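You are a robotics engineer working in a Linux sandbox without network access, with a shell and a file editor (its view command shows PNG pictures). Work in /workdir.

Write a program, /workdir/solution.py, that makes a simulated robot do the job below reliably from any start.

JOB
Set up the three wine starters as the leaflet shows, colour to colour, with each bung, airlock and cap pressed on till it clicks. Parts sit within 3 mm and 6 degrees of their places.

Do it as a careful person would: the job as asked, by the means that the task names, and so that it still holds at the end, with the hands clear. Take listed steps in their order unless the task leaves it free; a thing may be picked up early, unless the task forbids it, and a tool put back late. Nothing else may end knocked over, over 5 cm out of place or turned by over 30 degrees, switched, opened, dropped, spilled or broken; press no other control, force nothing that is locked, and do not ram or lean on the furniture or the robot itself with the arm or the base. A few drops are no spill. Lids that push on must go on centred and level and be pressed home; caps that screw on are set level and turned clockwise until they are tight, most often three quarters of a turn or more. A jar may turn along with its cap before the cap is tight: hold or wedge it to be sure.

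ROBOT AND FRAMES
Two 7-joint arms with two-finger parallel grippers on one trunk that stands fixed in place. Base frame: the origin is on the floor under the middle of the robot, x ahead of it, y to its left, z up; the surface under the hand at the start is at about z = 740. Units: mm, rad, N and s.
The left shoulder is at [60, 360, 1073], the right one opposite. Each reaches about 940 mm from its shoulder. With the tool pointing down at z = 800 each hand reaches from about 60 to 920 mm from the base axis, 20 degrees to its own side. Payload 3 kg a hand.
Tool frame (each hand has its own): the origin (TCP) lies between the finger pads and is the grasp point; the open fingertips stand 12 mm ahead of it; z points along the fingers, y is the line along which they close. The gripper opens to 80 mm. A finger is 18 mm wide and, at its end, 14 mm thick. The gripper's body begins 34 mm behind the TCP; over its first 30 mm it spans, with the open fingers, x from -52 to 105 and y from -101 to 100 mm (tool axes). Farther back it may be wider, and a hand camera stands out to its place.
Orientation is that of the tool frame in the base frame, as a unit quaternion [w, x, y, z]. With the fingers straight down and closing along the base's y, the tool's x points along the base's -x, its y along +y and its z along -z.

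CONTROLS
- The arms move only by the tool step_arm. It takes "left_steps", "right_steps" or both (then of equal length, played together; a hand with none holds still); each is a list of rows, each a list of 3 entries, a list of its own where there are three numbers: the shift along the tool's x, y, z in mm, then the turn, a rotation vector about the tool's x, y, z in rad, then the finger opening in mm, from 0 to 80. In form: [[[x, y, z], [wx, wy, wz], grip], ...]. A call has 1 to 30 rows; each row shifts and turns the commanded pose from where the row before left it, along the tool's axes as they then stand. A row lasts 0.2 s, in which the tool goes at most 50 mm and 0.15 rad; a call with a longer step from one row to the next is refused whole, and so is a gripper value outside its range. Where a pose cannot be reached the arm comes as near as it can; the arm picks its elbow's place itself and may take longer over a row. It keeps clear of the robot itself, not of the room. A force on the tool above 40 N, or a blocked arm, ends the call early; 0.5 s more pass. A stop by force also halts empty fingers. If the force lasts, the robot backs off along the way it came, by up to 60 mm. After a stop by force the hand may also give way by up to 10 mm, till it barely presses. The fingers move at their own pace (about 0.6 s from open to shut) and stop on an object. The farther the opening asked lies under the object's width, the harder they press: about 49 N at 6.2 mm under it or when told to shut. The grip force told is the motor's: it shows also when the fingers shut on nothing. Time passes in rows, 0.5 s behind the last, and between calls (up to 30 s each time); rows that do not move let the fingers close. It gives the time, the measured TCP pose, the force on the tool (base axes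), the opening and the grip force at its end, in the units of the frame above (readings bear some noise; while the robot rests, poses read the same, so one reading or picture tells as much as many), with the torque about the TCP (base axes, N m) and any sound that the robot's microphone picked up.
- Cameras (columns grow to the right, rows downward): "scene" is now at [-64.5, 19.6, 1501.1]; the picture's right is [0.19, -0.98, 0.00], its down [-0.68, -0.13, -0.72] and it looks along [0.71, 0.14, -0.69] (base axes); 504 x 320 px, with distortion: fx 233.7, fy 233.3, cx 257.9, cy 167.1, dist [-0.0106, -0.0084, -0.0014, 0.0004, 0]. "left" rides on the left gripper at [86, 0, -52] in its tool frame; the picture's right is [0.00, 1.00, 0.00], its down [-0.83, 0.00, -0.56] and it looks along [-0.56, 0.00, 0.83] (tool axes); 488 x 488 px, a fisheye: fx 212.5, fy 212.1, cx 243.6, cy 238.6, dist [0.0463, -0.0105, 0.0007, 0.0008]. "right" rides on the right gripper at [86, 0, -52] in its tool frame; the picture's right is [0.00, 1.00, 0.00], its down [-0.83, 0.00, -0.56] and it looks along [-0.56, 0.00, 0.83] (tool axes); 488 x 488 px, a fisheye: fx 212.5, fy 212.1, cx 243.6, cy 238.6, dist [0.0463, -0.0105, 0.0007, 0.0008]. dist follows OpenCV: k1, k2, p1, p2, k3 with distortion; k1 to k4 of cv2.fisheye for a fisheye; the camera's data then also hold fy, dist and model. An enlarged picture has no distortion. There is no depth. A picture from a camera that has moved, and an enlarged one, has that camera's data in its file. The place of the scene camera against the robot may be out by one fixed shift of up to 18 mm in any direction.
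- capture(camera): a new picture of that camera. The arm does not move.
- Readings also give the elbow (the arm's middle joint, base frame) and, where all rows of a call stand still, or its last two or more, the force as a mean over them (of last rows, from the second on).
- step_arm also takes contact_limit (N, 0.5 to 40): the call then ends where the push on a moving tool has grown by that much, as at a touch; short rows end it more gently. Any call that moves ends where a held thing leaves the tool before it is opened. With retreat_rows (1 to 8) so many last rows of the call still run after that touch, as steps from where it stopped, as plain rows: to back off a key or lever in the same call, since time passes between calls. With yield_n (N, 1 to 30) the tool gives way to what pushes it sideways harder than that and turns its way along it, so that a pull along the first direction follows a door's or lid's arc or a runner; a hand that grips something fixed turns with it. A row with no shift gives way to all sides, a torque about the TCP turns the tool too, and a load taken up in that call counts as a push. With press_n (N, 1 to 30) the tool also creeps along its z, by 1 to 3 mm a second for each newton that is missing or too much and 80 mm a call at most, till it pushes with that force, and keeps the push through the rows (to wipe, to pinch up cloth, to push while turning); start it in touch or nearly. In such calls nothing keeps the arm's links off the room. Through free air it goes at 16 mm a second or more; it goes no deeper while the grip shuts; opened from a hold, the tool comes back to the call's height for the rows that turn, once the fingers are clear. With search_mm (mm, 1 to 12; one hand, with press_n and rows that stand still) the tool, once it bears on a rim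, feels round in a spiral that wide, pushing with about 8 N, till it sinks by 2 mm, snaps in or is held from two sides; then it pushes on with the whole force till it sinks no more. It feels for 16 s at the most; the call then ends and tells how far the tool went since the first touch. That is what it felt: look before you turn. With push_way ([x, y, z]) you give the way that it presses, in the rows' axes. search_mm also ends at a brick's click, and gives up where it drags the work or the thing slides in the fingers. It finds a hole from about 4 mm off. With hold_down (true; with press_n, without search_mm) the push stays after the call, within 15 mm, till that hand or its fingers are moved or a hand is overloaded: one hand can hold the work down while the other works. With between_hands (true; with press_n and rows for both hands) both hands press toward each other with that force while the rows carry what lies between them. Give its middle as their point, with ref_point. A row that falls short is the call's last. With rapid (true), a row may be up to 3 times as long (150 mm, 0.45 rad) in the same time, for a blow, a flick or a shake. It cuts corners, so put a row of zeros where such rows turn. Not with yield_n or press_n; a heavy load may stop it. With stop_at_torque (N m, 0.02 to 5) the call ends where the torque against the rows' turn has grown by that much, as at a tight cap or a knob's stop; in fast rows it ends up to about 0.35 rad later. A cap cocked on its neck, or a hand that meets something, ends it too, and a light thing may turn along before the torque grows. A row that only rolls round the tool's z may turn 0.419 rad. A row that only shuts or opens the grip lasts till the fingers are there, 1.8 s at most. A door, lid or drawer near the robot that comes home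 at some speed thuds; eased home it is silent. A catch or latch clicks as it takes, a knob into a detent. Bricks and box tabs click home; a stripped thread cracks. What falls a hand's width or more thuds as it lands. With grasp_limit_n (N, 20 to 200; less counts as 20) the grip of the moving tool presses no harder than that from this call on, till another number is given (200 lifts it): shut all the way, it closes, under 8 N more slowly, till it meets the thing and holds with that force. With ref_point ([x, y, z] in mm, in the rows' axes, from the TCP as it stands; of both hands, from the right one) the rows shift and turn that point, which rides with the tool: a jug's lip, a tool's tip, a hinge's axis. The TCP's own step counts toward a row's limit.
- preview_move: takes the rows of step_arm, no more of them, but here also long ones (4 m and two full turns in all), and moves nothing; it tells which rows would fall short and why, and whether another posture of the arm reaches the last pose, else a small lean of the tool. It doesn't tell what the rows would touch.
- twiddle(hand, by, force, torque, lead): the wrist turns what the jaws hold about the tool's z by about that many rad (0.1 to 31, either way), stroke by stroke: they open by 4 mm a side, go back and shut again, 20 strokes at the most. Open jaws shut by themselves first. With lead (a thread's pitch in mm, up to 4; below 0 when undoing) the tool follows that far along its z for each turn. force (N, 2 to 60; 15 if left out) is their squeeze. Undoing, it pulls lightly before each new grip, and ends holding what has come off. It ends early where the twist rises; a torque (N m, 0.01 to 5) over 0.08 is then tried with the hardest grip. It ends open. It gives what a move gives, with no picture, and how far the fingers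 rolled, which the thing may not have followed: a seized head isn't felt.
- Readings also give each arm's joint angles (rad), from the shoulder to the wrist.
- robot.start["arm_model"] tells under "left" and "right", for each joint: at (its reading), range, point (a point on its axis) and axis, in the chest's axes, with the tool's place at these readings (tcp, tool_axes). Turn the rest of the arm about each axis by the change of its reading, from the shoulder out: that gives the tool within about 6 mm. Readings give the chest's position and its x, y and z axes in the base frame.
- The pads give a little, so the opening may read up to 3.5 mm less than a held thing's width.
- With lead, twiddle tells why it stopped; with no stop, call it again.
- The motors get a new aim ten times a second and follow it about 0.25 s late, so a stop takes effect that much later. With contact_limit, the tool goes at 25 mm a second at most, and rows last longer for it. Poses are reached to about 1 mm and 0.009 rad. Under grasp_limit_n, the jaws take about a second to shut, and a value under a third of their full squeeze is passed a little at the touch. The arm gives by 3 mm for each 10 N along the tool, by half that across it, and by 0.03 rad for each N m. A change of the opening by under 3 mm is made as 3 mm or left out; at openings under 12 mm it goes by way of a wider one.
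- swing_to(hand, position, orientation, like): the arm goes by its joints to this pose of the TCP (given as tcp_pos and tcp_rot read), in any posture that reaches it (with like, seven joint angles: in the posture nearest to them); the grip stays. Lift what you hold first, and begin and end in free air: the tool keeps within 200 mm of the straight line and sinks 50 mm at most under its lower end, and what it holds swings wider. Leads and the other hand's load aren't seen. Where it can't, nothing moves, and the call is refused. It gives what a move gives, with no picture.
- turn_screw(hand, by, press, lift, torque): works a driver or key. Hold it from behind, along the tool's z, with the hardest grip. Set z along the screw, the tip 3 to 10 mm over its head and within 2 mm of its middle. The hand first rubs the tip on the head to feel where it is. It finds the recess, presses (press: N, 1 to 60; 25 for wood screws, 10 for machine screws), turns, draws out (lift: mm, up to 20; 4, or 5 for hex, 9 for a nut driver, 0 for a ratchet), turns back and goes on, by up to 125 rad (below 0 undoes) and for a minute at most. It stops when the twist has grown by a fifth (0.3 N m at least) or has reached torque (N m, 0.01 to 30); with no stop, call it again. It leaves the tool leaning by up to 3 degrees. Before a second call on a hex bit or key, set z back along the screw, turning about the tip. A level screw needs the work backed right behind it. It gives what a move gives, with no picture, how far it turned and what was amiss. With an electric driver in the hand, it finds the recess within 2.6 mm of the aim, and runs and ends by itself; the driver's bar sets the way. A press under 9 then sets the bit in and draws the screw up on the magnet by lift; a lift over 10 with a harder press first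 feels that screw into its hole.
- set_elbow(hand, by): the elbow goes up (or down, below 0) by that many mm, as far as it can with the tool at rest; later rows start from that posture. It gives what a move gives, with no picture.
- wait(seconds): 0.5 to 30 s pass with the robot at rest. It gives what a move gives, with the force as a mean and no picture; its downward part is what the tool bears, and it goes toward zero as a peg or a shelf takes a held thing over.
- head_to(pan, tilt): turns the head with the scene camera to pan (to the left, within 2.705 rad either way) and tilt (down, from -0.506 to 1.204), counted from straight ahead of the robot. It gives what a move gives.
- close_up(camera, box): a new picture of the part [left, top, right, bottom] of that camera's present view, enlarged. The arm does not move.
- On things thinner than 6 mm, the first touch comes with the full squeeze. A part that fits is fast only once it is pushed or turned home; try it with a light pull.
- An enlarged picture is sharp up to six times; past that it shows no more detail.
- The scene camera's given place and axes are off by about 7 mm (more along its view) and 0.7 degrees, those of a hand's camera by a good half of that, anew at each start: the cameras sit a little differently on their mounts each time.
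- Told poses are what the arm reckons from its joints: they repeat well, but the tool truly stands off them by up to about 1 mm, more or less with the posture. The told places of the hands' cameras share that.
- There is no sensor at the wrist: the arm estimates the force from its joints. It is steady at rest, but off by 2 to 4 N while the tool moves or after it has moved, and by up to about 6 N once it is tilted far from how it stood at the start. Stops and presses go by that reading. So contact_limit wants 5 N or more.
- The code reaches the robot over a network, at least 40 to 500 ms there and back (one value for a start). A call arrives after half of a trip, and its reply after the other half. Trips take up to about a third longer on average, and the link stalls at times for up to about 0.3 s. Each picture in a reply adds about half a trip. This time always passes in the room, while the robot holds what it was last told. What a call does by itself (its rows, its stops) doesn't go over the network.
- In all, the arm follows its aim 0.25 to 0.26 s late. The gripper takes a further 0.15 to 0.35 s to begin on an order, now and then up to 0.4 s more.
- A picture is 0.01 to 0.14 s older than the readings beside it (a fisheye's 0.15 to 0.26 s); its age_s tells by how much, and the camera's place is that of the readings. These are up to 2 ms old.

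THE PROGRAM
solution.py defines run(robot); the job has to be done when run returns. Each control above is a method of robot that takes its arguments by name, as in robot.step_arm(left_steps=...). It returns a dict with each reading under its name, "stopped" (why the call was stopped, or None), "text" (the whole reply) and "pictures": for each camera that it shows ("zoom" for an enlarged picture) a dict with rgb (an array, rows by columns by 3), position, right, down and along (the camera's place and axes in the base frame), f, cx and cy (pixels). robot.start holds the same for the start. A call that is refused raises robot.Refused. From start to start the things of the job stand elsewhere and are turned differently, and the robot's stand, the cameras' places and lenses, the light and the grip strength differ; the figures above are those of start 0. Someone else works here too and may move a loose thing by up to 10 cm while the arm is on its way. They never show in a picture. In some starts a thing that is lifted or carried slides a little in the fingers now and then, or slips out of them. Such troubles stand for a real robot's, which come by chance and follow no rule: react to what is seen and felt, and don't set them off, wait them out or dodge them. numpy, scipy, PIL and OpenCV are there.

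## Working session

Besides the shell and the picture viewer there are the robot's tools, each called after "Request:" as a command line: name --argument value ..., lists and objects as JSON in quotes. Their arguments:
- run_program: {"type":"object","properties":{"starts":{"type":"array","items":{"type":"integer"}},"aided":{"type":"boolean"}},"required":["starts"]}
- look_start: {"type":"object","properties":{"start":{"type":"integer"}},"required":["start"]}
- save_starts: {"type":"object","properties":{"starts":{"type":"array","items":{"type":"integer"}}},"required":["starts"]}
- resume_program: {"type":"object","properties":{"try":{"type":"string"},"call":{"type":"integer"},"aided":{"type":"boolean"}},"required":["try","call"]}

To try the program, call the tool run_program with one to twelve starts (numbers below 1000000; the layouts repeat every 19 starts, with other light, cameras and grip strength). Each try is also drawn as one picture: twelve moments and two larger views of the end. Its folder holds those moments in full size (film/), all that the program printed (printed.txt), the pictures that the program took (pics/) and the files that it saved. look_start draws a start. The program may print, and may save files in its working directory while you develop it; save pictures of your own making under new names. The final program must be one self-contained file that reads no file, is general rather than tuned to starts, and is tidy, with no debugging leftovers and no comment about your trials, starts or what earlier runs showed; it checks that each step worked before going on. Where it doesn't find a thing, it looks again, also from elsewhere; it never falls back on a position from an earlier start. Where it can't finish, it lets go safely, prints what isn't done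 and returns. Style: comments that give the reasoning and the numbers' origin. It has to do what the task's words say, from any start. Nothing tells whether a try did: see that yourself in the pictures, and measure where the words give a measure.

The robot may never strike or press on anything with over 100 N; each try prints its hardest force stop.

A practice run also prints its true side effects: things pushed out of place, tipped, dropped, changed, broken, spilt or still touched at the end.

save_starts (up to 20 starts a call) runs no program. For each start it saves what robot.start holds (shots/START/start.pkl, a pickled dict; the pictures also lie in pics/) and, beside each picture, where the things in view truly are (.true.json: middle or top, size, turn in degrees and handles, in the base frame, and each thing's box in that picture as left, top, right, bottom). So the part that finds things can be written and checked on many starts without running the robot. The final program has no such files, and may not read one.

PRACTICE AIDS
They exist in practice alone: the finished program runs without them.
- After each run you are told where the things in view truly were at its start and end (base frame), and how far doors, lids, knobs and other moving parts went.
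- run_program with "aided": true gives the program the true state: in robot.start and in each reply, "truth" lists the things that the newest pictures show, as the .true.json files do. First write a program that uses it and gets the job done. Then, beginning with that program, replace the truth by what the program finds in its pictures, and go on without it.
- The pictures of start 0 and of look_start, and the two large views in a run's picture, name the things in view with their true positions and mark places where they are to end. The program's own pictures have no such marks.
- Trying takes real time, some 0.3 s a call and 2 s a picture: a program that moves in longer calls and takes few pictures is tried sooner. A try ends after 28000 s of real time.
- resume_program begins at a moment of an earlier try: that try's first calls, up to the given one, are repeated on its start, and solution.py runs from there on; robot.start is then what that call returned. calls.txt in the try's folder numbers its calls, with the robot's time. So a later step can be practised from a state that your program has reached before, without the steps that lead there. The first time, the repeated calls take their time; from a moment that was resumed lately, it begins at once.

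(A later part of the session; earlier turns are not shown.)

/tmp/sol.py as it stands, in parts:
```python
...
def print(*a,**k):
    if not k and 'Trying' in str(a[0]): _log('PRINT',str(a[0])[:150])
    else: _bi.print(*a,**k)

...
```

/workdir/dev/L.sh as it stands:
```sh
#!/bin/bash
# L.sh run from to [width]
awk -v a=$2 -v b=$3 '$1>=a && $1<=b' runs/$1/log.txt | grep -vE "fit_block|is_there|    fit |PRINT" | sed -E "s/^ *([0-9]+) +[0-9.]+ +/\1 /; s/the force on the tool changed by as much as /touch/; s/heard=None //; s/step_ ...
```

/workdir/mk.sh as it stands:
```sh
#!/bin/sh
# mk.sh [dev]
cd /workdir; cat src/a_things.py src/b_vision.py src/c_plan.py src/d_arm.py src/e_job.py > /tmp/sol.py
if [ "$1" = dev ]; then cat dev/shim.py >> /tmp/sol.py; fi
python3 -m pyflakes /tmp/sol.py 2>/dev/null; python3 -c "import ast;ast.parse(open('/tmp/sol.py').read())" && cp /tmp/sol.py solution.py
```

```bash
cd /workdir; grep -h "put_home TROUBLE" runs/02[5-9]*/log.txt runs/03*/log.txt | sed -E 's/.*TROUBLE //; s/(red|yellow|blue) //; s/ in row [0-9]+//; s/(left|right) hand//g' | cut -c1-70 | sort | uniq -c; python3 - <<'E'
import glob,re,numpy as np
R={}
for f in sorted(glob.glob('/workdir/runs/03*/log.txt')+glob.glob('/workdir/runs/029*/log.txt')):
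    L=open(f).read().split('\n'); kind=None; pr=False
    for i,l in enumerate(L):
        m=re.search(r' plan (?:\w+ )?(bottle|bung|airlock|cap|thermometer) ',l)
        if m: kind=m.group(1)
        m=re.search(r' put \[.*lean 0.0 err \[(.*?)\]',l)
        if m and kind: R.setdefault(kind,[]).append(np.hypot(*[float(x) for x in m.group(1).split()[:2]]))
for k,v in R.items(): print(k,len(v),np.sort(v)[-5:].round(1))
E
```

```text
      5 the  did not get there: out of reach
      6 the  did not get there: stopped (): the held thing left the tool; the 
      5 the bottle does not show in the fingers
     12 the cap did not go into its place
      1 the thermometer did not go into its place
      2 the thermometer does not show in the fingers
      1 the warming block does not show where it was
cap 38 [2.2 2.6 3.2 3.4 5.5]
bottle 40 [2.  2.2 2.4 2.4 2.5]
bung 36 [2.1 2.1 2.3 2.3 2.4]
airlock 35 [1.7 1.9 2.  2.3 2.5]
thermometer 14 [1.5 1.5 1.8 2.4 3.1]
```

```bash
cd /workdir; grep -cE "put_home TROUBLE the .*(did not go into|out of reach)" runs/02[5-9]*/log.txt runs/03*/log.txt | grep -v ":0" | tr '\n' ' '; dev/L.sh 031_start43 455 560 140 | grep -E "plan|TROUBLE|taken|put |aimed" | head -14; ./mk.sh; cp -r src /tmp/src_040; wc -l solution.py
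```

```text
runs/025_start45/log.txt:7 runs/025_start47/log.txt:2 runs/025_start49/log.txt:1 runs/025_start50/log.txt:1 runs/025_start55/log.txt:2 runs/029_start52/log.txt:5 460 taken [ 651.2 -208.6  758.6] lean 92.1 err [ 0.2 -1.6  0.6] tilt 92 age 0 w 34.2
469 aimed [508.7 275.2 843.3] lean 0.2 err [0.7 3.2 0.3] tilt 5 age 0  slid(tool) [3.4 0.2 2.4]
476 aimed [506.5 273.8 843.8] lean 0.4 err [ 0.5  2.8 -0.2] tilt 5 age 0  slid(tool) [3.3 0.1 2. ]
482 aim TROUBLE the thermometer does not show in the fingers
482 put_home TROUBLE the thermometer does not show in the fingers
489 put [ 651.2 -208.6  758.6] lean 92.1 err [2.2 2.4 0.6] tilt 92 age 0
513 plan thermometer  3.98 left slant -55 h 50.3 w 36 spins [  0. 270.] to [508. 273. 766.] 0.0 cpu 0.3
524 taken [ 649.5 -211.9  758.6] lean 92.0 err [-0.5 -0.9  0.6] tilt 92 age 0 w 34.4
529 aim TROUBLE the thermometer does not show in the fingers
529 put_home TROUBLE the thermometer does not show in the fingers
536 put [ 649.5 -211.9  758.6] lean 92.0 err [-0.5 11.1  0.6] tilt 92 age 0
556 plan thermometer  4.02 right slant -80 h 46.9 w 36 spins [0. 0.] to [ 650. -110.  741.] 1.15 cpu 5.1
1933 solution.py
```

Request:
run_program --starts '[59,60,61,62,63,64,65,66,67,68,69,70]'

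```text
start 59: the program ran to its end; ended at 670 s after 354 calls; force stops 0; side effects: none; picture: runs/040_start59/film.png
truly, at the start (base frame, mm): bottle warming block middle [425.0, 94.0, 770.0], turned 96.0 degrees; damson starter bottle middle [638.0, 320.0, 800.0], turned 70.0 degrees; elderflower starter bottle middle [429.0, 497.0, 800.0], turned -65.0 degrees; bilberry starter bottle middle [352.0, 357.0, 800.0], turned 128.0 degrees; dial thermometer middle [370.0, -146.0, 758.0], turned -51.0 degrees; red bung middle [620.0, -173.0, 779.0], turned -85.0 degrees; red airlock middle [671.0, -116.0, 799.0], turned -85.0 degrees; red airlock cap middle [587.0, 86.0, 748.0], turned 143.0 degrees; yellow bung middle [610.0, -69.0, 779.0], turned -85.0 degrees; yellow airlock middle [675.0, -168.0, 799.0], turned -85.0 degrees; yellow airlock cap middle [805.0, 363.0, 748.0], turned -20.0 degrees; blue bung middle [615.0, -121.0, 779.0], turned -85.0 degrees; blue airlock middle [666.0, -64.0, 799.0], turned -85.0 degrees; blue airlock cap middle [551.0, 174.0, 748.0], turned 96.0 degrees; draining block middle [645.0, -144.0, 760.0], turned -85.0 degrees; leaflet middle [885.0, 70.0, 873.0], turned -96.0 degrees
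truly, at the end (base frame, mm): bottle warming block middle [425.0, 94.0, 770.0], turned 96.0 degrees; damson starter bottle middle [436.0, -9.0, 824.0], turned 70.0 degrees; elderflower starter bottle middle [426.0, 75.0, 824.0], turned -85.0 degrees; bilberry starter bottle middle [417.0, 160.0, 824.0], turned 138.0 degrees; dial thermometer middle [426.0, 222.0, 790.0], turned -157.0 degrees; red bung middle [436.0, -9.0, 884.0], turned -105.0 degrees; red airlock middle [436.0, -9.0, 916.0], turned -126.0 degrees; red airlock cap middle [436.0, -9.0, 952.0], turned 143.0 degrees; yellow bung middle [426.0, 75.0, 884.0], turned 135.0 degrees; yellow airlock middle [426.0, 75.0, 916.0], turned -165.0 degrees; yellow airlock cap middle [426.0, 75.0, 952.0], turned 40.0 degrees; blue bung middle [417.0, 160.0, 884.0], turned 95.0 degrees; blue airlock middle [417.0, 160.0, 916.0], turned -176.0 degrees; blue airlock cap middle [417.0, 160.0, 952.0], turned 57.0 degrees
The three starters and the thermometer are set up.

start 60: the program ran to its end; ended at 620 s after 372 calls; force stops 0; side effects: none; picture: runs/040_start60/film.png
truly, at the start (base frame, mm): bottle warming block middle [469.0, 92.0, 770.0], turned 133.0 degrees; damson starter bottle middle [707.0, 68.0, 800.0], turned 84.0 degrees; elderflower starter bottle middle [554.0, 588.0, 800.0], turned 0.0 degrees; bilberry starter bottle middle [448.0, 369.0, 800.0], turned -150.0 degrees; dial thermometer middle [759.0, -57.0, 758.0], turned 160.0 degrees; red bung middle [450.0, -224.0, 779.0], turned -56.0 degrees; red airlock middle [468.0, -150.0, 799.0], turned -56.0 degrees; red airlock cap middle [535.0, 476.0, 748.0], turned -67.0 degrees; yellow bung middle [392.0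, -138.0, 779.0], turned -56.0 degrees; yellow airlock middle [497.0, -193.0, 799.0], turned -56.0 degrees; yellow airlock cap middle [663.0, 277.0, 748.0], turned 129.0 degrees; blue bung middle [421.0, -181.0, 779.0], turned -56.0 degrees; blue airlock middle [439.0, -107.0, 799.0], turned -56.0 degrees; blue airlock cap middle [738.0, 339.0, 748.0], turned -76.0 degrees; draining block middle [459.0, -187.0, 760.0], turned -56.0 degrees; leaflet middle [911.0, 75.0, 873.0], turned -82.0 degrees
truly, at the end (base frame, mm): bottle warming block middle [469.0, 92.0, 770.0], turned 133.0 degrees; damson starter bottle middle [539.0, 15.0, 824.0], turned 83.0 degrees; elderflower starter bottle middle [482.0, 77.0, 824.0], turned 1.0 degrees; bilberry starter bottle middle [424.0, 140.0, 824.0], turned 151.0 degrees; dial thermometer middle [393.0, 195.0, 790.0], turned 23.0 degrees; red bung middle [539.0, 15.0, 884.0], turned -106.0 degrees; red airlock middle [539.0, 15.0, 916.0], turned -38.0 degrees; red airlock cap middle [539.0, 15.0, 952.0], turned -69.0 degrees; yellow bung middle [482.0, 77.0, 884.0], turned -15.0 degrees; yellow airlock middle [482.0, 77.0, 916.0], turned 23.0 degrees; yellow airlock cap middle [482.0, 77.0, 952.0], turned 131.0 degrees; blue bung middle [424.0, 140.0, 884.0], turned 100.0 degrees; blue airlock middle [424.0, 140.0, 916.0], turned 64.0 degrees; blue airlock cap middle [424.0, 140.0, 952.0], turned 164.0 degrees
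The three starters and the thermometer are set up.

start 61: the program ran to its end; ended at 606 s after 356 calls; force stops 0; side effects: none; picture: runs/040_start61/film.png
truly, at the start (base frame, mm): bottle warming block middle [523.0, 246.0, 770.0], turned 89.0 degrees; damson starter bottle middle [690.0, 176.0, 800.0], turned -28.0 degrees; elderflower starter bottle middle [571.0, 642.0, 800.0], turned 127.0 degrees; bilberry starter bottle middle [498.0, 514.0, 800.0], turned -66.0 degrees; dial thermometer middle [683.0, 50.0, 758.0], turned -61.0 degrees; red bung middle [476.0, -162.0, 779.0], turned -95.0 degrees; red airlock middle [536.0, -115.0, 799.0], turned -95.0 degrees; red airlock cap middle [711.0, 584.0, 748.0], turned 43.0 degrees; yellow bung middle [485.0, -59.0, 779.0], turned -95.0 degrees; yellow airlock middle [532.0, -167.0, 799.0], turned -95.0 degrees; yellow airlock cap middle [637.0, 429.0, 748.0], turned 39.0 degrees; blue bung middle [481.0, -110.0, 779.0], turned -95.0 degrees; blue airlock middle [541.0, -63.0, 799.0], turned -95.0 degrees; blue airlock cap middle [370.0, 497.0, 748.0], turned -160.0 degrees; draining block middle [506.0, -139.0, 760.0], turned -95.0 degrees
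truly, at the end (base frame, mm): bottle warming block middle [523.0, 246.0, 770.0], turned 89.0 degrees; damson starter bottle middle [521.0, 143.0, 824.0], turned -27.0 degrees; elderflower starter bottle middle [524.0, 227.0, 824.0], turned 126.0 degrees; bilberry starter bottle middle [524.0, 313.0, 824.0], turned -66.0 degrees; dial thermometer middle [540.0, 373.0, 790.0], turned -137.0 degrees; red bung middle [521.0, 143.0, 884.0], turned 46.0 degrees; red airlock middle [521.0, 143.0, 916.0], turned -116.0 degrees; red airlock cap middle [521.0, 143.0, 952.0], turned 43.0 degrees; yellow bung middle [524.0, 227.0, 884.0], turned -15.0 degrees; yellow airlock middle [524.0, 227.0, 916.0], turned -116.0 degrees; yellow airlock cap middle [524.0, 227.0, 952.0], turned 39.0 degrees; blue bung middle [524.0, 313.0, 884.0], turned 95.0 degrees; blue airlock middle [524.0, 313.0, 916.0], turned -45.0 degrees; blue airlock cap middle [524.0, 313.0, 952.0], turned 180.0 degrees
The three starters and the thermometer are set up.

start 62: the program ran to its end; ended at 654 s after 379 calls; force stops 0; side effects: none; picture: runs/040_start62/film.png
truly, at the start (base frame, mm): bottle warming block middle [484.0, 150.0, 770.0], turned 85.0 degrees; damson starter bottle middle [629.0, 117.0, 800.0], turned 97.0 degrees; elderflower starter bottle middle [727.0, 423.0, 800.0], turned 124.0 degrees; bilberry starter bottle middle [553.0, 368.0, 800.0], turned 11.0 degrees; dial thermometer middle [537.0, -252.0, 764.0], turned -89.0 degrees; red bung middle [439.0, -243.0, 779.0], turned -97.0 degrees; red airlock middle [501.0, -198.0, 799.0], turned -97.0 degrees; red airlock cap middle [650.0, 431.0, 748.0], turned 172.0 degrees; yellow bung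 middle [451.0, -140.0, 779.0], turned -97.0 degrees; yellow airlock middle [494.0, -250.0, 799.0], turned -97.0 degrees; yellow airlock cap middle [573.0, 470.0, 748.0], turned -36.0 degrees; blue bung middle [445.0, -191.0, 779.0], turned -97.0 degrees; blue airlock middle [507.0, -146.0, 799.0], turned -97.0 degrees; blue airlock cap middle [672.0, 288.0, 748.0], turned -105.0 degrees; draining block middle [470.0, -220.0, 760.0], turned -97.0 degrees
truly, at the end (base frame, mm): bottle warming block middle [484.0, 150.0, 770.0], turned 85.0 degrees; damson starter bottle middle [475.0, 47.0, 824.0], turned 97.0 degrees; elderflower starter bottle middle [482.0, 132.0, 824.0], turned 124.0 degrees; bilberry starter bottle middle [489.0, 216.0, 824.0], turned 12.0 degrees; dial thermometer middle [510.0, 275.0, 790.0], turned 113.0 degrees; red bung middle [475.0, 47.0, 884.0], turned -105.0 degrees; red airlock middle [475.0, 47.0, 916.0], turned -117.0 degrees; red airlock cap middle [475.0, 47.0, 952.0], turned 172.0 degrees; yellow bung middle [482.0, 132.0, 884.0], turned -16.0 degrees; yellow airlock middle [482.0, 132.0, 916.0], turned -116.0 degrees; yellow airlock cap middle [482.0, 132.0, 952.0], turned -35.0 degrees; blue bung middle [489.0, 216.0, 884.0], turned 94.0 degrees; blue airlock middle [489.0, 216.0, 916.0], turned -59.0 degrees; blue airlock cap middle [489.0, 216.0, 952.0], turned -104.0 degrees; draining block middle [469.0, -219.0, 760.0], turned -97.0 degrees
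The three starters and the thermometer are set up.

start 63: the program ran to its end; ended at 634 s after 367 calls; force stops 1, the hardest at 40 N; side effects: none; picture: runs/040_start63/film.png
truly, at the start (base frame, mm): bottle warming block middle [595.0, 72.0, 770.0], turned -8.0 degrees; damson starter bottle middle [482.0, 475.0, 800.0], turned 178.0 degrees; elderflower starter bottle middle [463.0, 332.0, 800.0], turned -7.0 degrees; bilberry starter bottle middle [786.0, 304.0, 800.0], turned 157.0 degrees; dial thermometer middle [785.0, -247.0, 758.0], turned 65.0 degrees; red bung middle [656.0, -173.0, 779.0], turned -70.0 degrees; red airlock middle [691.0, -105.0, 799.0], turned -70.0 degrees; red airlock cap middle [455.0, 222.0, 748.0], turned -11.0 degrees; yellow bung middle [621.0, -75.0, 779.0], turned -70.0 degrees; yellow airlock middle [708.0, -154.0, 799.0], turned -70.0 degrees; yellow airlock cap middle [601.0, 507.0, 748.0], turned 175.0 degrees; blue bung middle [638.0, -124.0, 779.0], turned -70.0 degrees; blue airlock middle [674.0, -56.0, 799.0], turned -70.0 degrees; blue airlock cap middle [565.0, 221.0, 748.0], turned 179.0 degrees; draining block middle [673.0, -139.0, 760.0], turned -70.0 degrees
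truly, at the end (base frame, mm): bottle warming block middle [595.0, 72.0, 770.0], turned -8.0 degrees; damson starter bottle middle [491.0, 86.0, 824.0], turned -172.0 degrees; elderflower starter bottle middle [576.0, 74.0, 824.0], turned 23.0 degrees; bilberry starter bottle middle [661.0, 63.0, 824.0], turned 157.0 degrees; dial thermometer middle [719.0, 40.0, 790.0], turned 7.0 degrees; red bung middle [491.0, 86.0, 884.0], turned 72.0 degrees; red airlock middle [491.0, 86.0, 916.0], turned 49.0 degrees; red airlock cap middle [491.0, 86.0, 952.0], turned -61.0 degrees; yellow bung middle [576.0, 74.0, 884.0], turned -19.0 degrees; yellow airlock middle [576.0, 74.0, 916.0], turned 50.0 degrees; yellow airlock cap middle [576.0, 74.0, 952.0], turned -166.0 degrees; blue bung middle [661.0, 63.0, 884.0], turned 89.0 degrees; blue airlock middle [661.0, 63.0, 916.0], turned -122.0 degrees; blue airlock cap middle [661.0, 63.0, 952.0], turned 161.0 degrees
Trying again: the blue cap is not where it was.
The three starters and the thermometer are set up.

start 64: the program ran to its end; ended at 621 s after 353 calls; force stops 0; side effects: none; picture: runs/040_start64/film.png
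truly, at the start (base frame, mm): bottle warming block middle [586.0, 56.0, 770.0], turned -177.0 degrees; damson starter bottle middle [629.0, 315.0, 800.0], turned -168.0 degrees; elderflower starter bottle middle [694.0, 505.0, 800.0], turned -98.0 degrees; bilberry starter bottle middle [485.0, 220.0, 800.0], turned -105.0 degrees; dial thermometer middle [662.0, -111.0, 758.0], turned 146.0 degrees; red bung middle [430.0, -185.0, 779.0], turned -118.0 degrees; red airlock middle [504.0, -165.0, 799.0], turned -118.0 degrees; red airlock cap middle [370.0, 295.0, 748.0], turned -114.0 degrees; yellow bung middle [478.0, -93.0, 779.0], turned -118.0 degrees; yellow airlock middle [480.0, -211.0, 799.0], turned -118.0 degrees; yellow airlock cap middle [561.0, 229.0, 748.0], turned -141.0 degrees; blue bung middle [454.0, -139.0, 779.0], turned -118.0 degrees; blue airlock middle [528.0, -119.0, 799.0], turned -118.0 degrees; blue airlock cap middle [441.0, 468.0, 748.0], turned 45.0 degrees; draining block middle [467.0, -175.0, 760.0], turned -118.0 degrees; leaflet middle [864.0, 227.0, 873.0], turned -86.0 degrees
truly, at the end (base frame, mm): bottle warming block middle [586.0, 56.0, 770.0], turned -177.0 degrees; damson starter bottle middle [690.0, 61.0, 824.0], turned -167.0 degrees; elderflower starter bottle middle [604.0, 57.0, 824.0], turned -98.0 degrees; bilberry starter bottle middle [520.0, 54.0, 824.0], turned -105.0 degrees; dial thermometer middle [458.0, 65.0, 790.0], turned 17.0 degrees; red bung middle [690.0, 61.0, 884.0], turned -106.0 degrees; red airlock middle [690.0, 61.0, 916.0], turned 34.0 degrees; red airlock cap middle [690.0, 61.0, 952.0], turned -74.0 degrees; yellow bung middle [604.0, 57.0, 884.0], turned -16.0 degrees; yellow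 airlock middle [604.0, 57.0, 916.0], turned -117.0 degrees; yellow airlock cap middle [604.0, 57.0, 952.0], turned -141.0 degrees; blue bung middle [520.0, 54.0, 884.0], turned 93.0 degrees; blue airlock middle [520.0, 54.0, 916.0], turned -118.0 degrees; blue airlock cap middle [520.0, 54.0, 952.0], turned 56.0 degrees
The three starters and the thermometer are set up.

start 65: the program ran to its end; ended at 715 s after 354 calls; force stops 0; side effects: none; picture: runs/040_start65/film.png
truly, at the start (base frame, mm): bottle warming block middle [619.0, 228.0, 770.0], turned 157.0 degrees; damson starter bottle middle [531.0, 430.0, 800.0], turned -3.0 degrees; elderflower starter bottle middle [706.0, 582.0, 800.0], turned -73.0 degrees; bilberry starter bottle middle [463.0, 510.0, 800.0], turned 177.0 degrees; dial thermometer middle [685.0, -108.0, 751.0], turned 164.0 degrees; red bung middle [572.0, -60.0, 779.0], turned -87.0 degrees; red airlock middle [625.0, -5.0, 799.0], turned -87.0 degrees; red airlock cap middle [377.0, 233.0, 748.0], turned 122.0 degrees; yellow bung middle [567.0, 44.0, 779.0], turned -87.0 degrees; yellow airlock middle [628.0, -57.0, 799.0], turned -87.0 degrees; yellow airlock cap middle [782.0, 402.0, 748.0], turned -163.0 degrees; blue bung middle [569.0, -8.0, 779.0], turned -87.0 degrees; blue airlock middle [623.0, 47.0, 799.0], turned -87.0 degrees; blue airlock cap middle [659.0, 405.0, 748.0], turned -83.0 degrees; draining block middle [599.0, -33.0, 760.0], turned -87.0 degrees; leaflet middle [908.0, 107.0, 873.0], turned -94.0 degrees
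truly, at the end (base frame, mm): bottle warming block middle [619.0, 228.0, 770.0], turned 157.0 degrees; damson starter bottle middle [714.0, 188.0, 824.0], turned -3.0 degrees; elderflower starter bottle middle [635.0, 221.0, 824.0], turned -75.0 degrees; bilberry starter bottle middle [558.0, 255.0, 824.0], turned -172.0 degrees; dial thermometer middle [508.0, 291.0, 790.0], turned -16.0 degrees; red bung middle [714.0, 188.0, 884.0], turned -106.0 degrees; red airlock middle [714.0, 188.0, 916.0], turned -86.0 degrees; red airlock cap middle [714.0, 188.0, 952.0], turned 173.0 degrees; yellow bung middle [635.0, 221.0, 884.0], turned -10.0 degrees; yellow airlock middle [635.0, 221.0, 916.0], turned -129.0 degrees; yellow airlock cap middle [635.0, 221.0, 952.0], turned 105.0 degrees; blue bung middle [558.0, 255.0, 884.0], turned 94.0 degrees; blue airlock middle [558.0, 255.0, 916.0], turned 63.0 degrees; blue airlock cap middle [558.0, 255.0, 952.0], turned -93.0 degrees
The three starters and the thermometer are set up.

start 66: the program ran to its end; ended at 762 s after 418 calls; force stops 0; side effects: none; picture: runs/040_start66/film.png
truly, at the start (base frame, mm): bottle warming block middle [569.0, 35.0, 770.0], turned -149.0 degrees; damson starter bottle middle [714.0, 374.0, 800.0], turned 99.0 degrees; elderflower starter bottle middle [405.0, 330.0, 800.0], turned -104.0 degrees; bilberry starter bottle middle [710.0, 245.0, 800.0], turned -81.0 degrees; dial thermometer middle [544.0, -150.0, 758.0], turned 30.0 degrees; red bung middle [623.0, -358.0, 779.0], turned -81.0 degrees; red airlock middle [670.0, -298.0, 799.0], turned -81.0 degrees; red airlock cap middle [574.0, 300.0, 748.0], turned -99.0 degrees; yellow bung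 middle [607.0, -255.0, 779.0], turned -81.0 degrees; yellow airlock middle [678.0, -349.0, 799.0], turned -81.0 degrees; yellow airlock cap middle [431.0, 220.0, 748.0], turned -137.0 degrees; blue bung middle [615.0, -306.0, 779.0], turned -81.0 degrees; blue airlock middle [662.0, -246.0, 799.0], turned -81.0 degrees; blue airlock cap middle [543.0, 543.0, 748.0], turned -61.0 degrees; draining block middle [647.0, -328.0, 760.0], turned -81.0 degrees; leaflet middle [896.0, -25.0, 873.0], turned -83.0 degrees
truly, at the end (base frame, mm): bottle warming block middle [569.0, 35.0, 770.0], turned -149.0 degrees; damson starter bottle middle [658.0, 88.0, 824.0], turned 99.0 degrees; elderflower starter bottle middle [585.0, 45.0, 824.0], turned -135.0 degrees; bilberry starter bottle middle [514.0, 1.0, 824.0], turned -81.0 degrees; dial thermometer middle [454.0, -18.0, 790.0], turned -91.0 degrees; red bung middle [658.0, 88.0, 884.0], turned -137.0 degrees; red airlock middle [658.0, 88.0, 916.0], turned -80.0 degrees; red airlock cap middle [658.0, 88.0, 952.0], turned -99.0 degrees; yellow bung middle [585.0, 45.0, 884.0], turned 165.0 degrees; yellow airlock middle [585.0, 45.0, 916.0], turned 69.0 degrees; yellow airlock cap middle [585.0, 45.0, 952.0], turned -137.0 degrees; blue bung middle [514.0, 1.0, 884.0], turned -61.0 degrees; blue airlock middle [514.0, 1.0, 916.0], turned 69.0 degrees; blue airlock cap middle [514.0, 1.0, 952.0], turned -131.0 degrees; draining block middle [647.0, -329.0, 760.0], turned -81.0 degrees
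Trying again: the left hand did not get there: stopped in row 13 (left hand): the held thing left the tool; the commanded pose is now the measured one.
The three starters and the thermometer are set up.

start 67: the program ran to its end; ended at 748 s after 404 calls; force stops 0; side effects: none; picture: runs/040_start67/film.png
truly, at the start (base frame, mm): bottle warming block middle [557.0, -6.0, 770.0], turned -97.0 degrees; damson starter bottle middle [585.0, 330.0, 800.0], turned 58.0 degrees; elderflower starter bottle middle [311.0, 296.0, 800.0], turned 97.0 degrees; bilberry starter bottle middle [414.0, 59.0, 800.0], turned -87.0 degrees; dial thermometer middle [679.0, -156.0, 758.0], turned 107.0 degrees; red bung middle [582.0, -335.0, 779.0], turned -121.0 degrees; red airlock middle [656.0, -319.0, 799.0], turned -121.0 degrees; red airlock cap middle [599.0, 238.0, 748.0], turned 72.0 degrees; yellow bung middle [635.0, -246.0, 779.0], turned -121.0 degrees; yellow airlock middle [630.0, -364.0, 799.0], turned -121.0 degrees; yellow airlock cap middle [694.0, 146.0, 748.0], turned 101.0 degrees; blue bung middle [608.0, -290.0, 779.0], turned -121.0 degrees; blue airlock middle [683.0, -275.0, 799.0], turned -121.0 degrees; blue airlock cap middle [711.0, 210.0, 748.0], turned -125.0 degrees; draining block middle [619.0, -327.0, 760.0], turned -121.0 degrees
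truly, at the end (base frame, mm): bottle warming block middle [557.0, -6.0, 770.0], turned -97.0 degrees; damson starter bottle middle [570.0, 96.0, 824.0], turned 58.0 degrees; elderflower starter bottle middle [560.0, 13.0, 824.0], turned 159.0 degrees; bilberry starter bottle middle [549.0, -73.0, 824.0], turned -86.0 degrees; dial thermometer middle [527.0, -131.0, 790.0], turned 4.0 degrees; red bung middle [570.0, 96.0, 884.0], turned -105.0 degrees; red airlock middle [570.0, 96.0, 916.0], turned -2.0 degrees; red airlock cap middle [570.0, 96.0, 952.0], turned -98.0 degrees; yellow bung middle [560.0, 13.0, 884.0], turned 166.0 degrees; yellow airlock middle [560.0, 13.0, 916.0], turned -2.0 degrees; yellow airlock cap middle [560.0, 13.0, 952.0], turned 102.0 degrees; blue bung middle [549.0, -73.0, 884.0], turned -62.0 degrees; blue airlock middle [549.0, -73.0, 916.0], turned -82.0 degrees; blue airlock cap middle [549.0, -73.0, 952.0], turned -115.0 degrees; draining block middle [619.0, -329.0, 760.0], turned -121.0 degrees
Trying again: the blue bottle does not show in the fingers.
The three starters and the thermometer are set up.

start 68: the program ran to its end; ended at 661 s after 356 calls; force stops 0; side effects: none; picture: runs/040_start68/film.png
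truly, at the start (base frame, mm): bottle warming block middle [673.0, 46.0, 770.0], turned 149.0 degrees; damson starter bottle middle [602.0, 345.0, 800.0], turned -68.0 degrees; elderflower starter bottle middle [786.0, 488.0, 800.0], turned -38.0 degrees; bilberry starter bottle middle [524.0, 225.0, 800.0], turned -175.0 degrees; dial thermometer middle [704.0, -337.0, 751.0], turned -91.0 degrees; red bung middle [539.0, -262.0, 779.0], turned -77.0 degrees; red airlock middle [582.0, -198.0, 799.0], turned -77.0 degrees; red airlock cap middle [735.0, 230.0, 748.0], turned -42.0 degrees; yellow bung middle [516.0, -160.0, 779.0], turned -77.0 degrees; yellow airlock middle [594.0, -249.0, 799.0], turned -77.0 degrees; yellow airlock cap middle [653.0, 493.0, 748.0], turned -95.0 degrees; blue bung middle [527.0, -211.0, 779.0], turned -77.0 degrees; blue airlock middle [570.0, -148.0, 799.0], turned -77.0 degrees; blue airlock cap middle [594.0, 247.0, 748.0], turned -116.0 degrees; draining block middle [561.0, -230.0, 760.0], turned -77.0 degrees; leaflet middle [998.0, 215.0, 873.0], turned -86.0 degrees
truly, at the end (base frame, mm): bottle warming block middle [673.0, 46.0, 770.0], turned 149.0 degrees; damson starter bottle middle [762.0, -6.0, 824.0], turned 82.0 degrees; elderflower starter bottle middle [688.0, 36.0, 824.0], turned -40.0 degrees; bilberry starter bottle middle [616.0, 79.0, 824.0], turned -174.0 degrees; dial thermometer middle [572.0, 123.0, 790.0], turned 124.0 degrees; red bung middle [762.0, -6.0, 884.0], turned -135.0 degrees; red airlock middle [762.0, -6.0, 916.0], turned 33.0 degrees; red airlock cap middle [762.0, -6.0, 952.0], turned 108.0 degrees; yellow bung middle [688.0, 36.0, 884.0], turned -16.0 degrees; yellow airlock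 middle [688.0, 36.0, 916.0], turned -29.0 degrees; yellow airlock cap middle [688.0, 36.0, 952.0], turned -95.0 degrees; blue bung middle [616.0, 79.0, 884.0], turned -56.0 degrees; blue airlock middle [616.0, 79.0, 916.0], turned -117.0 degrees; blue airlock cap middle [616.0, 79.0, 952.0], turned -116.0 degrees; draining block middle [560.0, -231.0, 760.0], turned -77.0 degrees
The three starters and the thermometer are set up.

start 69: the program ran to its end; ended at 644 s after 349 calls; force stops 0; side effects: none; picture: runs/040_start69/film.png
truly, at the start (base frame, mm): bottle warming block middle [494.0, 11.0, 770.0], turned 9.0 degrees; damson starter bottle middle [453.0, 227.0, 800.0], turned 137.0 degrees; elderflower starter bottle middle [565.0, 402.0, 800.0], turned -83.0 degrees; bilberry starter bottle middle [802.0, 345.0, 800.0], turned 135.0 degrees; dial thermometer middle [350.0, -106.0, 751.0], turned -167.0 degrees; red bung middle [593.0, -211.0, 779.0], turned -104.0 degrees; red airlock middle [660.0, -174.0, 799.0], turned -104.0 degrees; red airlock cap middle [709.0, 372.0, 748.0], turned -137.0 degrees; yellow bung middle [619.0, -110.0, 779.0], turned -104.0 degrees; yellow airlock middle [647.0, -225.0, 799.0], turned -104.0 degrees; yellow airlock cap middle [780.0, 100.0, 748.0], turned 114.0 degrees; blue bung middle [606.0, -161.0, 779.0], turned -104.0 degrees; blue airlock middle [673.0, -124.0, 799.0], turned -104.0 degrees; blue airlock cap middle [665.0, 144.0, 748.0], turned 155.0 degrees; draining block middle [626.0, -193.0, 760.0], turned -104.0 degrees
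truly, at the end (base frame, mm): bottle warming block middle [494.0, 11.0, 770.0], turned 9.0 degrees; damson starter bottle middle [390.0, -5.0, 824.0], turned 7.0 degrees; elderflower starter bottle middle [474.0, 7.0, 824.0], turned -82.0 degrees; bilberry starter bottle middle [559.0, 22.0, 824.0], turned 136.0 degrees; dial thermometer middle [621.0, 16.0, 790.0], turned -115.0 degrees; red bung middle [390.0, -5.0, 884.0], turned -104.0 degrees; red airlock middle [390.0, -5.0, 916.0], turned 166.0 degrees; red airlock cap middle [390.0, -5.0, 952.0], turned -137.0 degrees; yellow bung middle [474.0, 7.0, 884.0], turned 135.0 degrees; yellow airlock middle [474.0, 7.0, 916.0], turned 16.0 degrees; yellow airlock cap middle [474.0, 7.0, 952.0], turned 114.0 degrees; blue bung middle [559.0, 22.0, 884.0], turned 96.0 degrees; blue airlock middle [559.0, 22.0, 916.0], turned -103.0 degrees; blue airlock cap middle [559.0, 22.0, 952.0], turned 156.0 degrees
The three starters and the thermometer are set up.

start 70: the program ran to its end; ended at 613 s after 354 calls; force stops 0; side effects: none; picture: runs/040_start70/film.png
truly, at the start (base frame, mm): bottle warming block middle [541.0, 47.0, 770.0], turned 171.0 degrees; damson starter bottle middle [628.0, 200.0, 800.0], turned 80.0 degrees; elderflower starter bottle middle [564.0, 416.0, 800.0], turned 158.0 degrees; bilberry starter bottle middle [679.0, 328.0, 800.0], turned 13.0 degrees; dial thermometer middle [573.0, -95.0, 758.0], turned 45.0 degrees; red bung middle [593.0, -305.0, 779.0], turned -70.0 degrees; red airlock middle [627.0, -237.0, 799.0], turned -70.0 degrees; red airlock cap middle [673.0, 426.0, 748.0], turned -24.0 degrees; yellow bung middle [556.0, -208.0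, 779.0], turned -70.0 degrees; yellow airlock middle [645.0, -286.0, 799.0], turned -70.0 degrees; yellow airlock cap middle [486.0, 272.0, 748.0], turned -45.0 degrees; blue bung middle [574.0, -256.0, 779.0], turned -70.0 degrees; blue airlock middle [609.0, -188.0, 799.0], turned -70.0 degrees; blue airlock cap middle [412.0, 238.0, 748.0], turned 147.0 degrees; draining block middle [610.0, -271.0, 760.0], turned -70.0 degrees; leaflet middle [861.0, 62.0, 873.0], turned -95.0 degrees
truly, at the end (base frame, mm): bottle warming block middle [541.0, 47.0, 770.0], turned 171.0 degrees; damson starter bottle middle [642.0, 30.0, 824.0], turned 80.0 degrees; elderflower starter bottle middle [560.0, 43.0, 824.0], turned 158.0 degrees; bilberry starter bottle middle [475.0, 57.0, 824.0], turned 14.0 degrees; dial thermometer middle [418.0, 83.0, 790.0], turned -135.0 degrees; red bung middle [642.0, 30.0, 884.0], turned -46.0 degrees; red airlock middle [642.0, 30.0, 916.0], turned 50.0 degrees; red airlock cap middle [642.0, 30.0, 952.0], turned -24.0 degrees; yellow bung middle [560.0, 43.0, 884.0], turned -16.0 degrees; yellow airlock middle [560.0, 43.0, 916.0], turned 50.0 degrees; yellow airlock cap middle [560.0, 43.0, 952.0], turned -45.0 degrees; blue bung middle [475.0, 57.0, 884.0], turned -59.0 degrees; blue airlock middle [475.0, 57.0, 916.0], turned -69.0 degrees; blue airlock cap middle [475.0, 57.0, 952.0], turned 148.0 degrees; draining block middle [609.0, -271.0, 760.0], turned -69.0 degrees
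The three starters and the thermometer are set up.
```

```bash
cd /workdir; ls runs/040_start63; awk '{t=$2; d=t-p; p=t; printf "%s:%s:%.1f ", $1, substr($4,1,3), d}' runs/040_start63/calls.txt | tr ' ' '\n' | sed -n '225,367p' | tr '\n' ' ' | sed 's/ste://g'; echo; grep -v "s step_arm$\|capture$\|close_up$" runs/040_start63/calls.txt | head -20
```

```text
calls.txt
film
film.png
pics
printed.txt
solution.py
225:1.2 226:1.4 227:cap:0.1 228:clo:0.1 229:5.2 230:2.0 231:cap:0.0 232:clo:0.2 233:1.1 234:3.3 235:cap:0.1 236:clo:0.1 237:1.4 238:4.2 239:1.0 240:cap:0.0 241:clo:0.2 242:1.2 243:2.7 244:2.6 245:0.9 246:1.4 247:cap:0.1 248:clo:0.1 249:5.6 250:1.0 251:5.4 252:2.2 253:cap:0.0 254:clo:0.2 255:1.1 256:3.4 257:cap:0.0 258:clo:0.1 259:1.9 260:4.8 261:1.4 262:cap:0.0 263:clo:0.2 264:1.2 265:2.8 266:2.4 267:1.0 268:1.4 269:cap:0.0 270:clo:0.2 271:3.3 272:2.2 273:cap:0.0 274:clo:0.2 275:6.8 276:2.6 277:1.8 278:cap:0.1 279:clo:0.1 280:6.7 281:1.7 282:cap:0.1 283:clo:0.1 284:5.9 285:1.8 286:cap:0.1 287:clo:0.1 288:3.7 289:1.8 290:cap:0.1 291:clo:0.1 292:9.5 293:2.2 294:cap:0.1 295:clo:0.1 296:1.1 297:3.4 298:cap:0.0 299:clo:0.2 300:1.8 301:3.4 302:1.0 303:cap:0.0 304:clo:0.2 305:1.2 306:3.0 307:2.5 308:1.0 309:1.4 310:cap:0.1 311:clo:0.1 312:9.5 313:1.0 314:3.4 315:2.0 316:cap:0.1 317:clo:0.3 318:1.1 319:3.3 320:cap:0.1 321:clo:0.2 322:1.7 323:6.5 324:2.1 325:4.4 326:1.2 327:1.4 328:3.6 329:1.7 330:cap:0.1 331:clo:0.1 332:6.7 333:1.8 334:cap:0.1 335:clo:0.1 336:8.5 337:2.7 338:1.8 339:cap:0.1 340:clo:0.1 341:6.7 342:0.8 343:1.8 344:cap:0.0 345:clo:0.2 346:9.0 347:2.0 348:cap:0.1 349:clo:0.1 350:1.1 351:3.4 352:cap:0.1 353:clo:0.1 354:1.3 355:6.6 356:3.8 357:1.9 358:cap:0.1 359:clo:0.1 360:1.6 361:4.0 362:1.6 363:1.4 364:cap:0.1 365:clo:0.1 366:6.3 367:1.0 
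167 284.4 s swing_to
```

View /workdir/runs/040_start63/film.png

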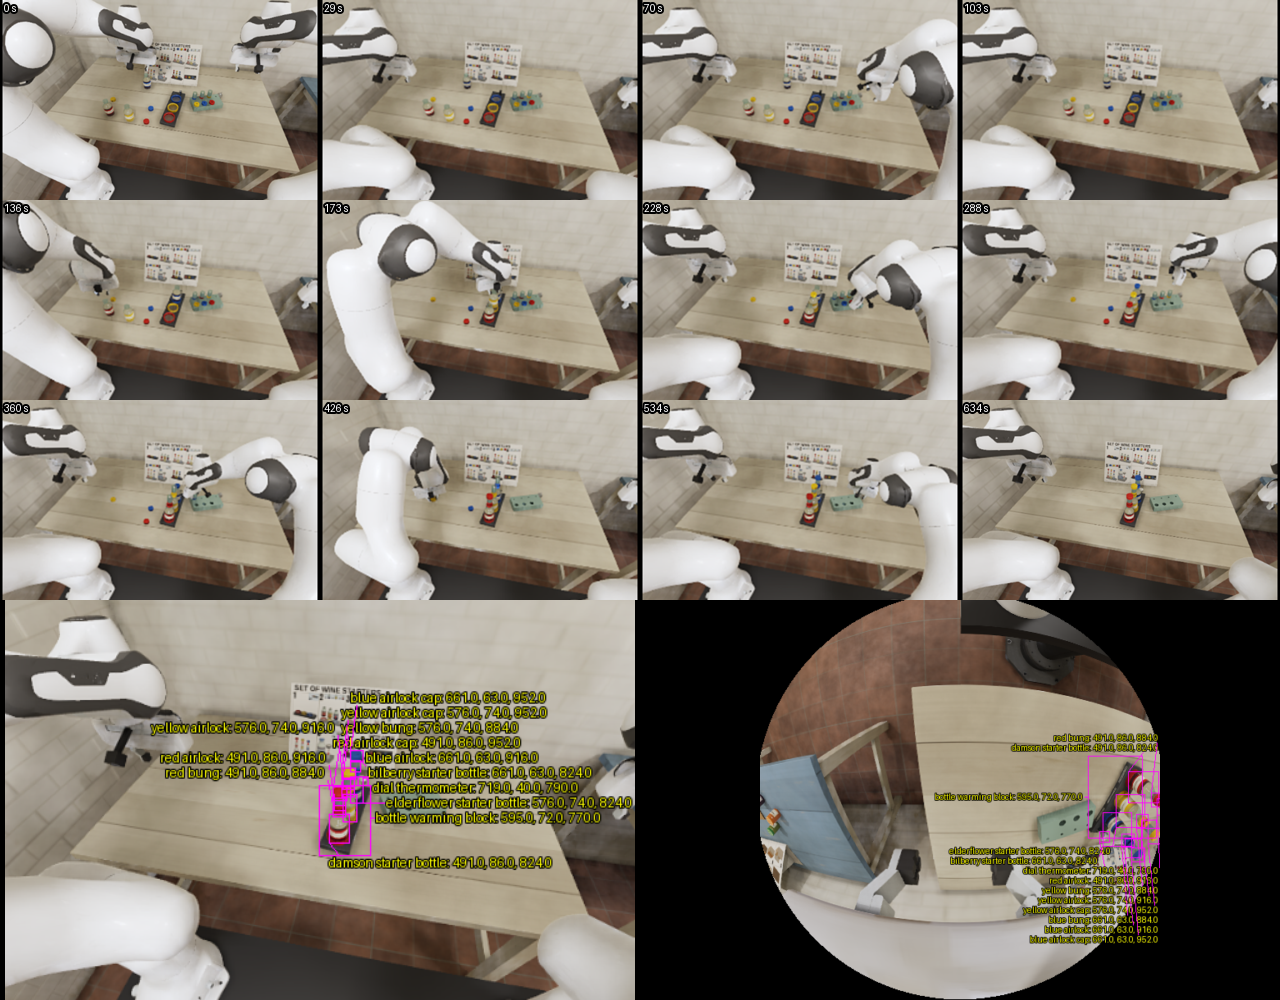

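```bash
cd /workdir && cmp solution.py runs/040_start59/solution.py && echo SAME && wc -l solution.py && ls runs | tail -15 && for s in 63 66 67; do echo "== $s"; cat runs/040_start$s/printed.txt; ls runs/040_start$s; done
```

```text
SAME
1933 solution.py
037_start57
038_start57
039_start57
040_start59
040_start60
040_start61
040_start62
040_start63
040_start64
040_start65
040_start66
040_start67
040_start68
040_start69
040_start70
== 63
Trying again: the blue cap is not where it was.
The three starters and the thermometer are set up.
calls.txt
film
film.png
pics
printed.txt
solution.py
== 66
Trying again: the left hand did not get there: stopped in row 13 (left hand): the held thing left the tool; the commanded pose is now the measured one.
The three starters and the thermometer are set up.
calls.txt
film
film.png
pics
printed.txt
solution.py
== 67
Trying again: the blue bottle does not show in the fingers.
The three starters and the thermometer are set up.
calls.txt
film
film.png
pics
printed.txt
solution.py
```

```bash
cd /workdir && cat runs/040_start63/calls.txt | cut -c1-170 | head -260
```

```text
1 1.4 s step_arm
2 4.0 s step_arm
3 5.0 s step_arm
4 5.1 s capture
5 6.1 s step_arm
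6 8.9 s step_arm
7 9.9 s step_arm
8 10.0 s capture
9 15.2 s step_arm
10 15.3 s capture
11 17.6 s step_arm
12 17.6 s capture
13 21.3 s step_arm
14 21.4 s capture
15 25.0 s step_arm
16 25.1 s capture
17 28.7 s step_arm
18 29.7 s step_arm
19 33.9 s step_arm
20 34.0 s capture
21 36.8 s step_arm
22 36.9 s capture
23 40.5 s step_arm
24 40.6 s capture
25 44.2 s step_arm
26 44.3 s capture
27 63.8 s step_arm
28 64.8 s step_arm
29 64.9 s capture
30 65.0 s close_up
31 70.5 s step_arm
32 71.4 s step_arm
33 71.5 s capture
34 71.6 s close_up
35 82.1 s step_arm
36 84.1 s step_arm
37 85.0 s step_arm
38 85.1 s capture
39 85.3 s close_up
40 91.3 s step_arm
41 92.3 s step_arm
42 92.4 s capture
43 92.5 s close_up
44 102.5 s step_arm
45 103.5 s step_arm
46 107.3 s step_arm
47 108.3 s step_arm
48 108.4 s capture
49 108.5 s close_up
50 109.6 s step_arm
51 113.0 s step_arm
52 113.1 s capture
53 113.2 s close_up
54 115.8 s step_arm
55 119.9 s step_arm
56 121.5 s step_arm
57 121.6 s capture
58 121.7 s close_up
59 122.9 s step_arm
60 126.2 s step_arm
61 127.4 s step_arm
62 128.7 s step_arm
63 128.8 s capture
64 128.9 s close_up
65 135.7 s step_arm
66 137.1 s step_arm
67 137.2 s capture
68 137.3 s close_up
69 138.4 s step_arm
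70 141.8 s step_arm
71 141.8 s capture
72 142.0 s close_up
73 143.3 s step_arm
74 147.5 s step_arm
75 149.3 s step_arm
76 149.3 s capture
77 149.5 s close_up
78 150.6 s step_arm
79 153.8 s step_arm
80 155.0 s step_arm
81 156.4 s step_arm
82 156.4 s capture
83 156.6 s close_up
84 160.0 s step_arm
85 161.4 s step_arm
86 161.4 s capture
87 161.6 s close_up
88 162.7 s step_arm
89 166.1 s step_arm
90 166.1 s capture
91 166.2 s close_up
92 167.4 s step_arm
93 171.0 s step_arm
94 172.8 s step_arm
95 172.9 s capture
96 173.0 s close_up
97 174.2 s step_arm
98 177.3 s step_arm
99 178.4 s step_arm
100 179.8 s step_arm
101 179.9 s capture
102 180.0 s close_up
103 187.2 s step_arm
104 188.8 s step_arm
105 188.9 s capture
106 189.0 s close_up
107 190.1 s step_arm
108 193.5 s step_arm
109 193.6 s capture
110 193.7 s close_up
111 195.5 s step_arm
112 199.2 s step_arm
113 200.2 s step_arm
114 200.2 s capture
115 200.4 s close_up
116 201.6 s step_arm
117 204.3 s step_arm
118 206.8 s step_arm
119 207.9 s step_arm
120 209.3 s step_arm
121 209.4 s capture
122 209.5 s close_up
123 216.0 s step_arm
124 217.0 s step_arm
125 221.2 s step_arm
126 222.8 s step_arm
127 222.9 s capture
128 223.0 s close_up
129 224.1 s step_arm
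130 227.5 s step_arm
131 227.6 s capture
132 227.7 s close_up
133 229.5 s step_arm
134 235.5 s step_arm
135 236.9 s step_arm
136 237.0 s capture
137 237.1 s close_up
138 238.3 s step_arm
139 241.2 s step_arm
140 243.6 s step_arm
141 244.8 s step_arm
142 246.2 s step_arm
143 246.2 s capture
144 246.4 s close_up
145 250.0 s step_arm
146 251.6 s step_arm
147 251.6 s capture
148 251.8 s close_up
149 252.8 s step_arm
150 256.2 s step_arm
151 256.3 s capture
152 256.4 s close_up
153 257.7 s step_arm
154 264.3 s step_arm
155 265.6 s step_arm
156 267.0 s step_arm
157 267.1 s capture
158 267.2 s close_up
159 268.4 s step_arm
160 271.5 s step_arm
161 274.1 s step_arm
162 275.3 s step_arm
163 276.7 s step_arm
164 276.8 s capture
165 276.9 s close_up
166 282.1 s step_arm
167 284.4 s swing_to
168 288.3 s step_arm
169 289.9 s step_arm
170 290.0 s capture
171 290.1 s close_up
172 291.2 s step_arm
173 294.6 s step_arm
174 294.7 s capture
175 294.8 s close_up
176 296.1 s step_arm
177 301.5 s step_arm
178 302.5 s step_arm
179 302.6 s capture
180 302.7 s close_up
181 303.9 s step_arm
182 307.6 s step_arm
183 310.1 s step_arm
184 311.3 s step_arm
185 312.7 s step_arm
186 312.8 s capture
187 312.9 s close_up
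188 318.7 s step_arm
189 320.5 s step_arm
190 320.6 s capture
191 320.7 s close_up
192 321.8 s step_arm
193 325.2 s step_arm
194 325.2 s capture
195 325.4 s close_up
196 326.7 s step_arm
197 332.3 s step_arm
198 333.7 s step_arm
199 333.8 s capture
200 333.9 s close_up
201 335.1 s step_arm
202 338.7 s step_arm
203 341.1 s step_arm
204 343.8 s step_arm
205 344.8 s step_arm
206 346.2 s step_arm
207 346.2 s capture
208 346.4 s close_up
209 353.1 s step_arm
210 354.9 s step_arm
211 354.9 s capture
212 355.1 s close_up
213 356.1 s step_arm
214 359.5 s step_arm
215 359.6 s capture
216 359.7 s close_up
217 361.0 s step_arm
218 365.0 s step_arm
219 366.6 s step_arm
220 366.7 s capture
221 366.8 s close_up
222 368.0 s step_arm
223 371.7 s step_arm
224 374.3 s step_arm
225 375.5 s step_arm
226 376.9 s step_arm
227 377.0 s capture
228 377.1 s close_up
229 382.3 s step_arm
230 384.3 s step_arm
231 384.3 s capture
232 384.5 s close_up
233 385.6 s step_arm
234 388.9 s step_arm
235 389.0 s capture
236 389.1 s close_up
237 390.5 s step_arm
238 394.7 s step_arm
239 395.7 s step_arm
240 395.7 s capture
241 395.9 s close_up
242 397.1 s step_arm
243 399.8 s step_arm
244 402.4 s step_arm
245 403.3 s step_arm
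246 404.7 s step_arm
247 404.8 s capture
248 404.9 s close_up
249 410.5 s step_arm
250 411.5 s step_arm
251 416.9 s step_arm
252 419.1 s step_arm
253 419.1 s capture
254 419.3 s close_up
255 420.4 s step_arm
256 423.8 s step_arm
257 423.8 s capture
258 423.9 s close_up
259 425.8 s step_arm
260 430.6 s step_arm
```

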